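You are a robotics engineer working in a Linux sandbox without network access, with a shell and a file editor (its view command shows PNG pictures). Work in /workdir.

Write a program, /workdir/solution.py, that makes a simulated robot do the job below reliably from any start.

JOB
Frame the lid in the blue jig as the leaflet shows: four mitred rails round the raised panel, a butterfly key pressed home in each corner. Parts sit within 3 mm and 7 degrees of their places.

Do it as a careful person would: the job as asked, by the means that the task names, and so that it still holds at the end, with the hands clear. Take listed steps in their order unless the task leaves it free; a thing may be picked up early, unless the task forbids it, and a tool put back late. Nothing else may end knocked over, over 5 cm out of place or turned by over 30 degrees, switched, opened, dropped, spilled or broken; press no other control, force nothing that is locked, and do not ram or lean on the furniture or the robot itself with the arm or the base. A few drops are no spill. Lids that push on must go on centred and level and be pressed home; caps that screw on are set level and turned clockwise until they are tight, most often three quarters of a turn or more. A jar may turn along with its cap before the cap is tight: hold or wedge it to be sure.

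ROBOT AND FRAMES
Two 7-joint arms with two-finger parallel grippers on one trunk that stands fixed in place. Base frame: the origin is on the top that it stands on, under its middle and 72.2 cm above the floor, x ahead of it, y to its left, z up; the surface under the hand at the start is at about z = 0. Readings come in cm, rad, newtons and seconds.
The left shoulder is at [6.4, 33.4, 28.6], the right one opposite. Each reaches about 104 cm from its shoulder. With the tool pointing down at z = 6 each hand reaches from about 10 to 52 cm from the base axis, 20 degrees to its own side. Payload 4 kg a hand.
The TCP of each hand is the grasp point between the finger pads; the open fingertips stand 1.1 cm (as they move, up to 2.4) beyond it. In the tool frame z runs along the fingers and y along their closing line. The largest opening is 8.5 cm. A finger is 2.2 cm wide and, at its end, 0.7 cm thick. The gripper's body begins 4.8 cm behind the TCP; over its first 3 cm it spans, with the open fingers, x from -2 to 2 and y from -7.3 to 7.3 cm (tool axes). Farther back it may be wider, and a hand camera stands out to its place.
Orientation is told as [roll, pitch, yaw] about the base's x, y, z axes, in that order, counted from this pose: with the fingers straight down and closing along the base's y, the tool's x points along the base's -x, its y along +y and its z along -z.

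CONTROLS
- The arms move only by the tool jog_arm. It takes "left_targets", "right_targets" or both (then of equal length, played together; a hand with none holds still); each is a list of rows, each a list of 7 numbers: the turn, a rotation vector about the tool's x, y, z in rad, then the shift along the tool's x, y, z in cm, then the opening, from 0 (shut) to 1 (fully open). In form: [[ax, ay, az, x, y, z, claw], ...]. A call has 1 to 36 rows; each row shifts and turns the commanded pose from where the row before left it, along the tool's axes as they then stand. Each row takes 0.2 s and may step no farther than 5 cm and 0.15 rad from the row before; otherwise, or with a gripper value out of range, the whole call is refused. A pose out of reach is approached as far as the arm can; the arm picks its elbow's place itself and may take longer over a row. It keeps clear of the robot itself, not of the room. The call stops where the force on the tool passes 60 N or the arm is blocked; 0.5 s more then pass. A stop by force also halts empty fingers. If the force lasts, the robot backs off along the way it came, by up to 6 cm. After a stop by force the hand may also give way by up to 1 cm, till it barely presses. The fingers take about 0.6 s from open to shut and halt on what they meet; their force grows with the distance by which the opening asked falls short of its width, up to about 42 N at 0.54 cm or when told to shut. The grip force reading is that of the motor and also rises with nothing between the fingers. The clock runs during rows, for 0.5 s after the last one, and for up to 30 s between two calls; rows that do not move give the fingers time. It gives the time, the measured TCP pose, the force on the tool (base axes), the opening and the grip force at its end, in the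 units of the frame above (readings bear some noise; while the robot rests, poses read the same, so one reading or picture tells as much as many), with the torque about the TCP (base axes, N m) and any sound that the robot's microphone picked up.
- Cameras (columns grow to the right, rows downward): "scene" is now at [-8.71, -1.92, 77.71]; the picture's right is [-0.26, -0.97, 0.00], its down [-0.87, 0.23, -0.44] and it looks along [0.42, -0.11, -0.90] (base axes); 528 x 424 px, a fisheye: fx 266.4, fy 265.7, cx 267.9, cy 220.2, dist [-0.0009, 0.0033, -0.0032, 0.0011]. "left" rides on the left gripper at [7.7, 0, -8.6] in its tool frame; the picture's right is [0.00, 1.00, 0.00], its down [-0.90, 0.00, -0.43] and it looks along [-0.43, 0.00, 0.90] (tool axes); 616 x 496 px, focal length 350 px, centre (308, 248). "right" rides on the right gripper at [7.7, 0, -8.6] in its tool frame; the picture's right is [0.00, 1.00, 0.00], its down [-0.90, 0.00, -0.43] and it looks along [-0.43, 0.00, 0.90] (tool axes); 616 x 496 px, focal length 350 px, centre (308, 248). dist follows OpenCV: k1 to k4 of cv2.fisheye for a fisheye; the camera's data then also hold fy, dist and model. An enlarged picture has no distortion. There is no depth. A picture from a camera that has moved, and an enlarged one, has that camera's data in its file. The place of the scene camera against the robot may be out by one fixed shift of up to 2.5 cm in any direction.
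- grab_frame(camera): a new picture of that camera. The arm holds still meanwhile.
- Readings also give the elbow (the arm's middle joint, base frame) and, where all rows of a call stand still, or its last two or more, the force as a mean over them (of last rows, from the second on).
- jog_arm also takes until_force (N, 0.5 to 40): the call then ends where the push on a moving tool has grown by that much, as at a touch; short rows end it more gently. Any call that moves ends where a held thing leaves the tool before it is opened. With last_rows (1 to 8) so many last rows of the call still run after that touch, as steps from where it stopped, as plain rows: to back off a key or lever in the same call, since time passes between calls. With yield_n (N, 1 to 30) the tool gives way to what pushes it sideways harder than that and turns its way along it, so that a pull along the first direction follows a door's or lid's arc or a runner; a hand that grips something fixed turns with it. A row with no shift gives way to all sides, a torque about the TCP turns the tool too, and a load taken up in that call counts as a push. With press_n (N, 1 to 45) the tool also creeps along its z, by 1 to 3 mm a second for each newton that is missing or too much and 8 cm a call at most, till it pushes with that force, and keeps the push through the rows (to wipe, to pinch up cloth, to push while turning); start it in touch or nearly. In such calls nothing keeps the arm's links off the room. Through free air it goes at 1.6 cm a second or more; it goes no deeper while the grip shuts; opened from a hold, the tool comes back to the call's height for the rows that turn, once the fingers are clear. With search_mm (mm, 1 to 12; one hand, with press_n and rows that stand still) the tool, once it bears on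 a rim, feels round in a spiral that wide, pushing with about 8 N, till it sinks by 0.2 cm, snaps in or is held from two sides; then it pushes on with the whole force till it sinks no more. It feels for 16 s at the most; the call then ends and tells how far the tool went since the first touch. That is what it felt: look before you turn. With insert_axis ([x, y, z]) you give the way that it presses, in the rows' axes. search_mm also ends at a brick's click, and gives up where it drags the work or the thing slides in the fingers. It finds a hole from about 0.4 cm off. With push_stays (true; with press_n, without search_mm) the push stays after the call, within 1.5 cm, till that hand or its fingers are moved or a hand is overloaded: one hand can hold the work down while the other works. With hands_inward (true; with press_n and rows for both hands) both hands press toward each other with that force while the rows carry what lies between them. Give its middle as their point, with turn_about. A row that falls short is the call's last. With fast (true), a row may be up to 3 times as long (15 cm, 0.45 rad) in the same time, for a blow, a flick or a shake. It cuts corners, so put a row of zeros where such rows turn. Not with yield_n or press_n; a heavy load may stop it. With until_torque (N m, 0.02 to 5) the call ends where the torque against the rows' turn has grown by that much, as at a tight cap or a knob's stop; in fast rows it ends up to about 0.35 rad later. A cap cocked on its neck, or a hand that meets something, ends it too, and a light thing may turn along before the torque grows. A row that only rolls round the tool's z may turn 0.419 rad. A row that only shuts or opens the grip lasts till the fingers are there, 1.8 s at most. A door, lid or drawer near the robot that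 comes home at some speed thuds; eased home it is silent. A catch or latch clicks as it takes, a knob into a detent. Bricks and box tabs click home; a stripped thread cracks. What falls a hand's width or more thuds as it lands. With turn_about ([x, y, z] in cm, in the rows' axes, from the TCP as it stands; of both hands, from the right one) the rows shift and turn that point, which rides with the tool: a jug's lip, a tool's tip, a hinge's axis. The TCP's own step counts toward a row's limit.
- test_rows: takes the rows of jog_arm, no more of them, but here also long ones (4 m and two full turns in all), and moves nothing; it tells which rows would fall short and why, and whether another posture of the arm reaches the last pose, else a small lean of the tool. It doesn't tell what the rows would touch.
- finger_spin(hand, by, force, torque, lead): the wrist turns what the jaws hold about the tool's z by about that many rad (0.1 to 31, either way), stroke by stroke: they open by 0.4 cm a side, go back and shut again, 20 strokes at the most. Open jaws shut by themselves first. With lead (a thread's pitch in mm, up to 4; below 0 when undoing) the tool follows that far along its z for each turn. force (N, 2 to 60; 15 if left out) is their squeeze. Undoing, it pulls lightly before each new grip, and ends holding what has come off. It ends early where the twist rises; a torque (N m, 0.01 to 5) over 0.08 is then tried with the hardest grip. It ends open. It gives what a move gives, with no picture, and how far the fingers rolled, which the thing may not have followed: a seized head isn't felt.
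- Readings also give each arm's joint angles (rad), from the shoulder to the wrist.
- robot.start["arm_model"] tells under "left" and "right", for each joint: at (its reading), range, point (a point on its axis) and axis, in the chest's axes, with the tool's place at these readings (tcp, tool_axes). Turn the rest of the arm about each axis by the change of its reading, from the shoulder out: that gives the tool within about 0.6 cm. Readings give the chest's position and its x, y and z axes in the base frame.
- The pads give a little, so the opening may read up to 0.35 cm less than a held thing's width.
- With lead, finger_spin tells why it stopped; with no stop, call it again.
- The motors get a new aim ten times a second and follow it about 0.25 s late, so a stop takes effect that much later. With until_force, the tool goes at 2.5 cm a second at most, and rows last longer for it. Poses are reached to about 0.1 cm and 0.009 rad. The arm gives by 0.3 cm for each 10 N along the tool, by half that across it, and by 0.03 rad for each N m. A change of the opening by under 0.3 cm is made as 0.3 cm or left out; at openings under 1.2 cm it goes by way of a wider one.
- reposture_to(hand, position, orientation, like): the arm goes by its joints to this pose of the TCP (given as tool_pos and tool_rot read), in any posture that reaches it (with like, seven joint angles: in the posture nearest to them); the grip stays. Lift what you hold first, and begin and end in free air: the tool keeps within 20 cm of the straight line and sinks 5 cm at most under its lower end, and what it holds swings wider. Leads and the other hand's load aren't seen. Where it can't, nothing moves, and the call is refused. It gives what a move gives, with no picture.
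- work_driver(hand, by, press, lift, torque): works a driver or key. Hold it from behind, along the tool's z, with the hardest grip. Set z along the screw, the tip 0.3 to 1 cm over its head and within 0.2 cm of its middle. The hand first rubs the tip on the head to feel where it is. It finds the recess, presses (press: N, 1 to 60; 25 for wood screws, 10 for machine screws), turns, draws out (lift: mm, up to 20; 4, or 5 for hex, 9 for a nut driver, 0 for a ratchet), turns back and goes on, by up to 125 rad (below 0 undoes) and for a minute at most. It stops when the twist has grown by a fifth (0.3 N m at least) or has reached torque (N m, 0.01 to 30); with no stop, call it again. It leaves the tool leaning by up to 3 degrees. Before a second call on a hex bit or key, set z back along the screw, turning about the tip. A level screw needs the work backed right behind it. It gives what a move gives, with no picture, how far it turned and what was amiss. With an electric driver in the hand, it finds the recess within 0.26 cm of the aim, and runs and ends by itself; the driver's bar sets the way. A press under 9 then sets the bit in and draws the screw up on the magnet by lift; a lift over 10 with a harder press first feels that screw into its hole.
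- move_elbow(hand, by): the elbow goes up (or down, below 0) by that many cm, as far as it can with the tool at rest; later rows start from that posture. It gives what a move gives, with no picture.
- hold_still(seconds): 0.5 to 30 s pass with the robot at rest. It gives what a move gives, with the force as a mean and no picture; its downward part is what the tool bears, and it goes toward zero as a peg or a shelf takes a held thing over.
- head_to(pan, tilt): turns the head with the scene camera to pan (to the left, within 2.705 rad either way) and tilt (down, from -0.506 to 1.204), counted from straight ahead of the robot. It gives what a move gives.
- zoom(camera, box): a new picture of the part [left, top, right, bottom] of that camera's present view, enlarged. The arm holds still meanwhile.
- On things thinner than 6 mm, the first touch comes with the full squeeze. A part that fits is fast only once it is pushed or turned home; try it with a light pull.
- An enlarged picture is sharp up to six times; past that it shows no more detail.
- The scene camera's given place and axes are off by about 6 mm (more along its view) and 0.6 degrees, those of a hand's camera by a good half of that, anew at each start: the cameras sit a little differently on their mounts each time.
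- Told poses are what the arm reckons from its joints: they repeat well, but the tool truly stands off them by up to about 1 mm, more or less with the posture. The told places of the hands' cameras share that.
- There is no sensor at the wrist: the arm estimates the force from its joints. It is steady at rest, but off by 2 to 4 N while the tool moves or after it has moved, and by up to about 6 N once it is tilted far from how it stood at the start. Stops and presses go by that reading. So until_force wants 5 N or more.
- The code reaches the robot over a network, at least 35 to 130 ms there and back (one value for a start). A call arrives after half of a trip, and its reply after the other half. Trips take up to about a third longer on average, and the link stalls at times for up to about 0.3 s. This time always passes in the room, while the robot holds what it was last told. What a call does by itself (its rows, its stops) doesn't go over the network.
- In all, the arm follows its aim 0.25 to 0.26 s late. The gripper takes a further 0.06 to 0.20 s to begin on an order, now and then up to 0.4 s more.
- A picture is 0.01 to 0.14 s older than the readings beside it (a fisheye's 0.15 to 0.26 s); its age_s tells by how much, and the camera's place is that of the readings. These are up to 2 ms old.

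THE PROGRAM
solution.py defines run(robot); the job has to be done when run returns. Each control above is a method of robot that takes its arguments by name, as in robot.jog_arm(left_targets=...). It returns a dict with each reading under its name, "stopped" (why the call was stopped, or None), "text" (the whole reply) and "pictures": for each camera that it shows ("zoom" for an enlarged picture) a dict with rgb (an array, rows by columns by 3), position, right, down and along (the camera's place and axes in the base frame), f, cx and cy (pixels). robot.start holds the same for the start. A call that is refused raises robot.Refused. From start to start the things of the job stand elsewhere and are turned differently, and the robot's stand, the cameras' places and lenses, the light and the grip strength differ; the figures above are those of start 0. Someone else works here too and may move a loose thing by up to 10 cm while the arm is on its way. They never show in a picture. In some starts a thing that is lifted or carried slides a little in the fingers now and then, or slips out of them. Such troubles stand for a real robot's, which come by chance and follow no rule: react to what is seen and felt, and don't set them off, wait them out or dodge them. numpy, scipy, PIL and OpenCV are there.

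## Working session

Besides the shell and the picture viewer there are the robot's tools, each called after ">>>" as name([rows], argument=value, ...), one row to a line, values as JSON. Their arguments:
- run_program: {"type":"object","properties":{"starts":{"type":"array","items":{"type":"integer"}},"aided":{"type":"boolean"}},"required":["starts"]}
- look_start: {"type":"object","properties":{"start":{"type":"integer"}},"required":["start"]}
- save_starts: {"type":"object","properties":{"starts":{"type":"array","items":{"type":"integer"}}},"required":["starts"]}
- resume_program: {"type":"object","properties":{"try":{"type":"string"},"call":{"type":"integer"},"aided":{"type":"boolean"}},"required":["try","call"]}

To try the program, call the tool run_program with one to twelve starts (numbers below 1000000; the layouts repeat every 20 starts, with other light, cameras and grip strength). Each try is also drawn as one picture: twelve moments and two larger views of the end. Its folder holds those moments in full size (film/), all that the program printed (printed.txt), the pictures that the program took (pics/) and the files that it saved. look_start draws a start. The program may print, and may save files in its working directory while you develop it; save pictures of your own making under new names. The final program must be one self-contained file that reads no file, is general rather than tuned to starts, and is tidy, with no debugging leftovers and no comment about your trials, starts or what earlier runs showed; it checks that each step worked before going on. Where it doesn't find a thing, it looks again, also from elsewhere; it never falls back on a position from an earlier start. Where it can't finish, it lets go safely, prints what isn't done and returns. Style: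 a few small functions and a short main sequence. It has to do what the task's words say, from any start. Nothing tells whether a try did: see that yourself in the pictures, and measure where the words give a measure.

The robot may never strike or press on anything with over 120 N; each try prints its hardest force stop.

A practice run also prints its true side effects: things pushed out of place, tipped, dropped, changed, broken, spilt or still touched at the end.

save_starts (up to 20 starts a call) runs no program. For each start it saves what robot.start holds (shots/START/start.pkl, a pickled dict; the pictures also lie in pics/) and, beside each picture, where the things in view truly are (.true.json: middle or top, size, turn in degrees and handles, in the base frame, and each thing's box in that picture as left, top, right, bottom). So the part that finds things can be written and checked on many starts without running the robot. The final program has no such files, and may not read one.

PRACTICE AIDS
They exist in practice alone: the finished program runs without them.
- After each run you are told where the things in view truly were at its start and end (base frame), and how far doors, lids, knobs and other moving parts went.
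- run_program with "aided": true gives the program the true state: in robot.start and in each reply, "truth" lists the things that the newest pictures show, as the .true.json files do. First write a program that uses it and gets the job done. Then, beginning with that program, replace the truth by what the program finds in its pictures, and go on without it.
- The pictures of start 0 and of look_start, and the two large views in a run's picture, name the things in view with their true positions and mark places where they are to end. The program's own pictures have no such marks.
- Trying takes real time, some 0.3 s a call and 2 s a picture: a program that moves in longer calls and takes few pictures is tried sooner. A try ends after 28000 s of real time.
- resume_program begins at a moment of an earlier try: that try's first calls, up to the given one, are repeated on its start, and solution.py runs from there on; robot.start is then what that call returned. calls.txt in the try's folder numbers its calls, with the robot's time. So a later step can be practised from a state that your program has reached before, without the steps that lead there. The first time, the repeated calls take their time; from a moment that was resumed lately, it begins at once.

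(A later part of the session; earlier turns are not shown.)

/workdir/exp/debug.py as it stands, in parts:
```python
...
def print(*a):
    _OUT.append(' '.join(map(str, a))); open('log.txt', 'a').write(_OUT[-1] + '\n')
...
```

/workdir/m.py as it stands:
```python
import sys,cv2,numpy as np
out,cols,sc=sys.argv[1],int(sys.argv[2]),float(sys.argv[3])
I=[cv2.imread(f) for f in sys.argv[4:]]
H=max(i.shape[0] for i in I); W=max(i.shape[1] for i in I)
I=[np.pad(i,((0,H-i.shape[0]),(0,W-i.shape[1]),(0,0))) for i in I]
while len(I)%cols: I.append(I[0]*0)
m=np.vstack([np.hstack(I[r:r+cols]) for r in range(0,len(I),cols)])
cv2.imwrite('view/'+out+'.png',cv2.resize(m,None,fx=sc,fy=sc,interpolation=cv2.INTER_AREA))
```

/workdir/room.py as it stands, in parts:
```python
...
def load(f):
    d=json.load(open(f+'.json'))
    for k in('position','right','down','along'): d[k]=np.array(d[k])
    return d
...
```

```bash
cd /workdir && sed -n '/plan   panel/,$p' runs/017_start2/log.txt | grep -v '!!' | head -64 | cut -c1-170; echo; sed -n '/ 81 grip/,$p' runs/017_start0/log.txt | grep -v '!!' | grep -vE "step|load|place|floor" | head -24 | cut -c1-190; python - <<'EOF'
import pickle,glob
for s in range(20):
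    d=pickle.load(open(f'shots/{s}/start.pkl','rb')); print(s, d['right_joint angles'], end=' | ')
print(d['arm_model']['right'])
EOF
```

```text
131 plan   panel [ 54.32 -41.03   2.6 ] [-0.  0.  1.] 0.78 (5.70 7.30 2 1 0) 0 TRUE d=[-0.08 -0.03  0.  ] tilt 0
134 pick   0.75 (0.07 0.02)
137 grip   5.72 5.70 32.00 [-0.43  0.85 -0.47  1.64  0.5   0.78  0.51]
139 load   0.76 r[ 0.01 -0.19 -0.03] t[-0.043  0.135 -0.171]
139 place  0.90 r[-0.  -0.  -0.1] t[ 0.025 -0.048 -0.   ]
141 load   0.77 r[ 0.    0.06 -0.01] t[-0.004 -0.02  -0.017]
142 step   True r[-3.61  2.82  0.25] t[-0.341 -0.066  2.816] [-0.1  1.5 -0.7]
143 step   True r[-3.5   2.7   0.36] t[-0.282 -0.082  2.053] [0.5 2.2 0. ]
144 step   True r[-3.72  2.94 -0.03] t[0.039 0.154 1.99 ] [-3.   0.1  0.8]
145 step   True r[ 0.    0.13 -0.  ] t[-0.027  0.069  1.652] [ 0.4 -1.6  2.8]
146 floor  r[ 0.    0.3  -0.06] t[-0.043  0.07   1.657] [-0.4  1.   0. ]
TROUBLE: the panel didn't go in
159 jig    [ 40.55 -24.39   3.2 ] -45.01 0.70 r[-0.13 -0.05 -0.14] t[0.067 0.332 0.   ]
159 loose  (p [22. -0.  3.] 0.84) (k [ 64. -57.   2.] 0.70) (k [5. 3. 1.] 0.34) (k [ 71. -45.   2.] 0.55) (k [ 51. -57.   1.] 0.69) (k [ 66. -40.   2.] 0.82) (k [-10. -30
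163 plan   panel [21.51 -0.96  2.6 ] [-0. -0.  1.] 0.74 (5.70 7.30 2 1 0) 0 TRUE d=[-0.09 -0.06  0.  ] tilt 0
166 pick   0.70 (0.09 0.05)
169 grip   5.72 5.70 31.70 [ 0.38  1.15 -1.34  2.1   1.3   1.17 -0.03]
170 stopped: stopped in row 18 (right hand): the held thing left the tool; the commanded pose is now the measured one
TROUBLE: the panel didn't arrive
181 jig    [ 40.58 -24.41   3.2 ] -44.99 0.75 r[-0.13 -0.05 -0.14] t[0.067 0.332 0.   ]
181 loose  (p [23. -3.  3.] 0.83) (k [ 66. -40.   2.] 0.55) (k [ 71. -45.   2.] 0.50) (k [4. 2. 1.] 0.34) (k [ 64. -57.   2.] 0.66) (k [50. 21.  1.] 0.35) (k [ 51. -57.  
185 plan   panel [23.22 -3.59  2.6 ] [0. 0. 1.] 0.68 (5.70 7.30 2 1 0) 0 TRUE d=[-0.08  0.01  0.  ] tilt 0
188 pick   0.71 (0.06 0.01)
191 grip   5.72 5.70 31.90 [ 0.27  1.22 -1.41  2.14  1.34  1.25 -0.4 ]
194 load   0.72 r[ 0.   -0.45 -0.01] t[-0.103  0.124 -0.143]
194 place  0.83 r[-0.    0.   -0.12] t[ 0.    -0.052 -0.   ]
196 load   0.76 r[ 0.    0.09 -0.01] t[ 0.018 -0.018  0.011]
197 step   True r[-3.6   2.25 -0.01] t[-0.152 -0.105  2.779] [ 0.5  0.3 -0.7]
198 step   True r[-3.6   2.14  0.04] t[-0.171 -0.114  2.046] [ 0.9  1.3 -0.2]
199 step   True r[-3.66  2.37 -0.01] t[0.129 0.163 2.052] [-2.   1.2 -2.2]
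200 step   True r[ 0.01 -0.15 -0.  ] t[0.04  0.049 1.512] [-0.7 -0.4 -1.6]
201 floor  r[ 0.01 -0.04 -0.  ] t[0.046 0.042 1.435] [-1.1 -0.4 -0.4]
207 press  -0.02 [-2.6 -2.5 16. ]
213 plan   key [ 51.25 -56.89   1.2 ] [0. 0. 1.] 0.74 (2.40 4.00 2 0 0) 0 TRUE d=[-0.15  0.01  0.  ] tilt 0
216 pick   0.75 (0.10 0.52)
219 grip   2.41 2.40 31.60 [-1.09  1.23 -1.25  1.58  1.21  1.27 -0.1 ]
220 stopped: stopped in row 6 (right hand): the held thing left the tool; the commanded pose is now the measured one
TROUBLE: the key didn't arrive
227 plan   key [ 63.83 -56.76   2.4 ] [-0. -0.  1.] 0.74 (2.40 4.00 2 0 0) 0 TRUE d=[-0.07 -0.06  0.  ] tilt 0
230 pick   0.85 (0.07 0.01)
233 grip   2.41 2.40 31.80 [-0.8   1.28 -1.18  1.07  1.13  1.39 -0.55]
235 load   0.66 r[  0.   -34.94   0.  ] t[0.256 0.008 0.64 ]
235 place  0.94 r[0. 0. 0.] t[ 0.03  -0.023 -0.   ]
237 load   0.82 r[ 0.   -0.01 -0.  ] t[0.04 0.03 0.  ]
238 step   True r[ 0.06  0.   -0.22] t[-0.022  0.082  1.396] [-0.8  0.3 -0.4]
239 step   True r[ 0.17  0.   -0.22] t[-0.012  0.048  0.257] [ 0.4 -0.1  2.3]
240 floor  r[-0.06  0.09 -0.16] t[-0.047 -0.004  0.254] [0.3 0.4 2.3]
246 press  -0.33 [-9.4 -2.6 35.5]
TROUBLE: the key doesn't sit right
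254 plan   key [ 51.22 -28.64   5.7 ] [-0.  1. -0.] 0.75 (2.40 4.00 1 0 -20) None TRUE d=[-0.08 -0.04  0.  ] tilt 90
257 pick   0.86 (0.10 0.12)
260 grip   2.41 2.40 32.00 [-0.4   1.11 -1.02  1.35  0.74  1.47 -0.65]
261 stopped: stopped in row 32 (right hand): the held thing left the tool; the commanded pose is now the measured one
TROUBLE: the key didn't arrive
268 plan   key [ 66.36 -39.76   2.4 ] [0. 0. 1.] 0.83 (2.40 4.00 2 0 0) 0 TRUE d=[-0.14 -0.06  0.  ] tilt 0
TROUBLE: the key is out of reach
279 plan   key [ 66.39 -39.78   2.4 ] [ 0. -0.  1.] 0.82 (2.40 4.00 2 0 0) 0 TRUE d=[-0.11 -0.08  0.  ] tilt 0
TROUBLE: the key is out of reach
292 plan   key [ 66.4  -39.78   2.4 ] [-0.  0.  1.] 0.87 (2.40 4.00 2 0 0) 0 TRUE d=[-0.1  -0.08  0.  ] tilt 0
TROUBLE: the key is out of reach
305 plan   key [ 66.41 -39.77   2.4 ] [-0. -0.  1.] 0.77 (2.40 4.00 2 0 0) 0 TRUE d=[-0.09 -0.07  0.  ] tilt 0
TROUBLE: the key is out of reach
318 plan   key [ 66.39 -39.76   2.4 ] [0. 0. 1.] 0.78 (2.40 4.00 2 0 0) 0 TRUE d=[-0.11 -0.06  0.  ] tilt 0
TROUBLE: the key is out of reach

 81 grip   3.60 3.60 41.60 [ 0.9   0.65 -0.62  2.31  0.56  0.5  -1.19]
 82 stopped: stopped in row 23 (right hand): the held thing left the tool; the commanded pose is now the measured one
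TROUBLE: the short rail didn't arrive
 89 plan   short rail [27.24 10.18  1.76] [0.14 0.34 0.93] 0.82 (3.60 5.20 2 1 0) 0 TRUE d=[ 0.04 -0.12 -0.04] tilt 21
 92 pick   0.79 (0.04 0.14)
 95 grip   3.60 3.60 41.90 [ 0.58  1.28 -1.12  1.24  0.83  1.49  1.08]
112 seated 0.84 r[ 0.   -0.   -0.11] t[-0.029  0.041 -0.   ]
121 jig    [ 37.42 -26.61   3.2 ] -147.69 0.76 r[-0.28 -0.42 -0.14] t[ 0.111 -0.025 -0.128]
121 loose  (s [ 20. -11.   2.] 0.87) (p [ 51. -45.   3.] 0.79) (k [ 69. -53.   2.] 0.59) (k [71.  3.  1.] 0.45) (k [ 66. -59.   1.] 0.59) (k [ 44. -56.   1.] 0.62) (k [ 54. -49.   2.] 0.56) 
125 plan   short rail [ 19.79 -11.26   2.1 ] [0. 0. 1.] 0.73 (3.60 5.20 2 1 -10) 1 TRUE d=[-0.01 -0.06  0.  ] tilt 0
128 pick   0.89 (0.10 0.00)
131 grip   3.60 3.60 41.60 [-1.44 -0.82 -2.06  2.26 -0.9   0.85  1.19]
147 seated 0.67 r[-0.    0.   -0.34] t[ 0.046 -0.066 -0.   ]
152 plan   panel [ 50.88 -44.63   2.6 ] [-0.  0.  1.] 0.73 (5.70 7.30 2 1 0) 0 TRUE d=[-0.02 -0.03  0.  ] tilt 0
155 pick   0.76 (0.06 0.04)
158 grip   5.72 5.70 41.50 [-2.88 -0.92 -2.24  1.74 -0.89  0.94  1.79]
173 press  -0.02 [-1.2 -0.5 14.6]
184 plan   key [ 44.36 -56.01   1.2 ] [ 0. -0.  1.] 0.63 (2.40 4.00 2 0 0) 2 TRUE d=[-0.04 -0.11  0.  ] tilt 0
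187 pick   0.80 (0.07 1.27)
190 grip   2.40 2.40 42.20 [-2.99 -1.21 -1.74  1.82 -1.25  1.33  1.14]
198 search stopped in row 3 (right hand): it sank and bears again, or is held from two sides; the commanded pose is now the measured one r[ 0.28  0.2  -0.24] t[ 0.033 -0.234 -0.022] [ 0.  -0
205 press  -0.07 [-7.   0.  34.5]
211 tug    0 -0.02 [-0.1 -0.8 -0.5] 2.40
213 tug    0.20 0.18 [-0.4 -1.2 -0.5] 2.40
0 [-0.281, 0.127, 0.386, 1.541, -0.047, 1.484, -2.475] | 1 [0.202, 0.4, 0.805, 1.621, -0.302, 1.25, -2.485] | 2 [-0.483, 0.419, 0.274, 1.491, -0.117, 1.248, -2.37] | 3 [-0.492, 0.407, 0.26, 1.447, -0.106, 1.302, -2.386] | 4 [-0.349, 0.033, 0.208, 1.986, -0.007, 1.124, -2.583] | 5 [0.571, 0.248, 1.15, 1.613, -0.227, 1.429, -2.541] | 6 [0.461, 0.183, 0.99, 1.754, -0.159, 1.29, -2.576] | 7 [0.045, 0.351, 0.703, 1.618, -0.236, 1.26, -2.438] | 8 [0.611, 0.363, 1.346, 1.513, -0.353, 1.543, -2.41] | 9 [-0.082, 0.354, 0.714, 1.351, -0.23, 1.517, -2.367] | 10 [0.122, 0.161, 0.653, 1.606, -0.099, 1.408, -2.601] | 11 [-0.017, 0.131, 0.499, 1.555, -0.063, 1.471, -2.625] | 12 [-0.361, 0.454, 0.363, 1.461, -0.164, 1.257, -2.398] | 13 [0.08, 0.248, 0.724, 1.679, -0.171, 1.281, -2.463] | 14 [-0.038, 0.44, 0.639, 1.532, -0.271, 1.258, -2.426] | 15 [0.012, 0.113, 0.606, 1.651, -0.068, 1.395, -2.543] | 16 [-0.035, 0.099, 0.588, 1.682, -0.056, 1.375, -2.51] | 17 [0.469, 0.335, 1.1, 1.737, -0.314, 1.26, -2.436] | 18 [-0.169, 0.284, 0.539, 1.417, -0.145, 1.478, -2.44] | 19 [-0.38, 0.4, 0.429, 1.379, -0.166, 1.396, -2.334] | {'at': [-0.38066, 0.40038, 0.42865, 1.37951, -0.16511, 1.39591, -2.33351], 'range': [[-3.05433, 3.05433], [-2.19911, 2.19911], [-3.05433, 3.05433], [0.03491, 2.53073], [-3.05433, 3.05433], [-2.04204, 2.04204], [-3.05433, 3.05433]], 'point': [[6.0, -33.0, -12.83], [5.8, -33.5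, 0.0], [13.18, -37.14, 19.38], [21.23, -39.74, 38.65], [35.86, -54.13, 34.94], [43.08, -61.66, 33.11], [43.11, -61.66, 16.36]], 'axis': [[0.0, 0.0, 1.0], [0.3715, 0.9284, 0.0], [-0.3619, 0.1448, -0.9209], [0.6933, 0.7022, -0.162], [-0.6807, 0.7119, 0.173], [0.7228, 0.6911, -0.0002], [-0.0006, 0.0009, 1.0]], 'slides': [False, False, False, False, False, False, False], 'tcp': [43.12, -61.67, 2.16], 'tool_axes': [[-1.0, -0.0002, -0.0006], [-0.0002, 1.0, -0.0009], [0.0006, -0.0009, -1.0]]}
```

```bash
cd /workdir && r=runs/017_start2; python m.py a 2 0.7 $r/n230_*pick.jpg $r/n235_*load.jpg $r/n237_*load.jpg $r/n257_*pick.jpg
```

```text
(no output)
```

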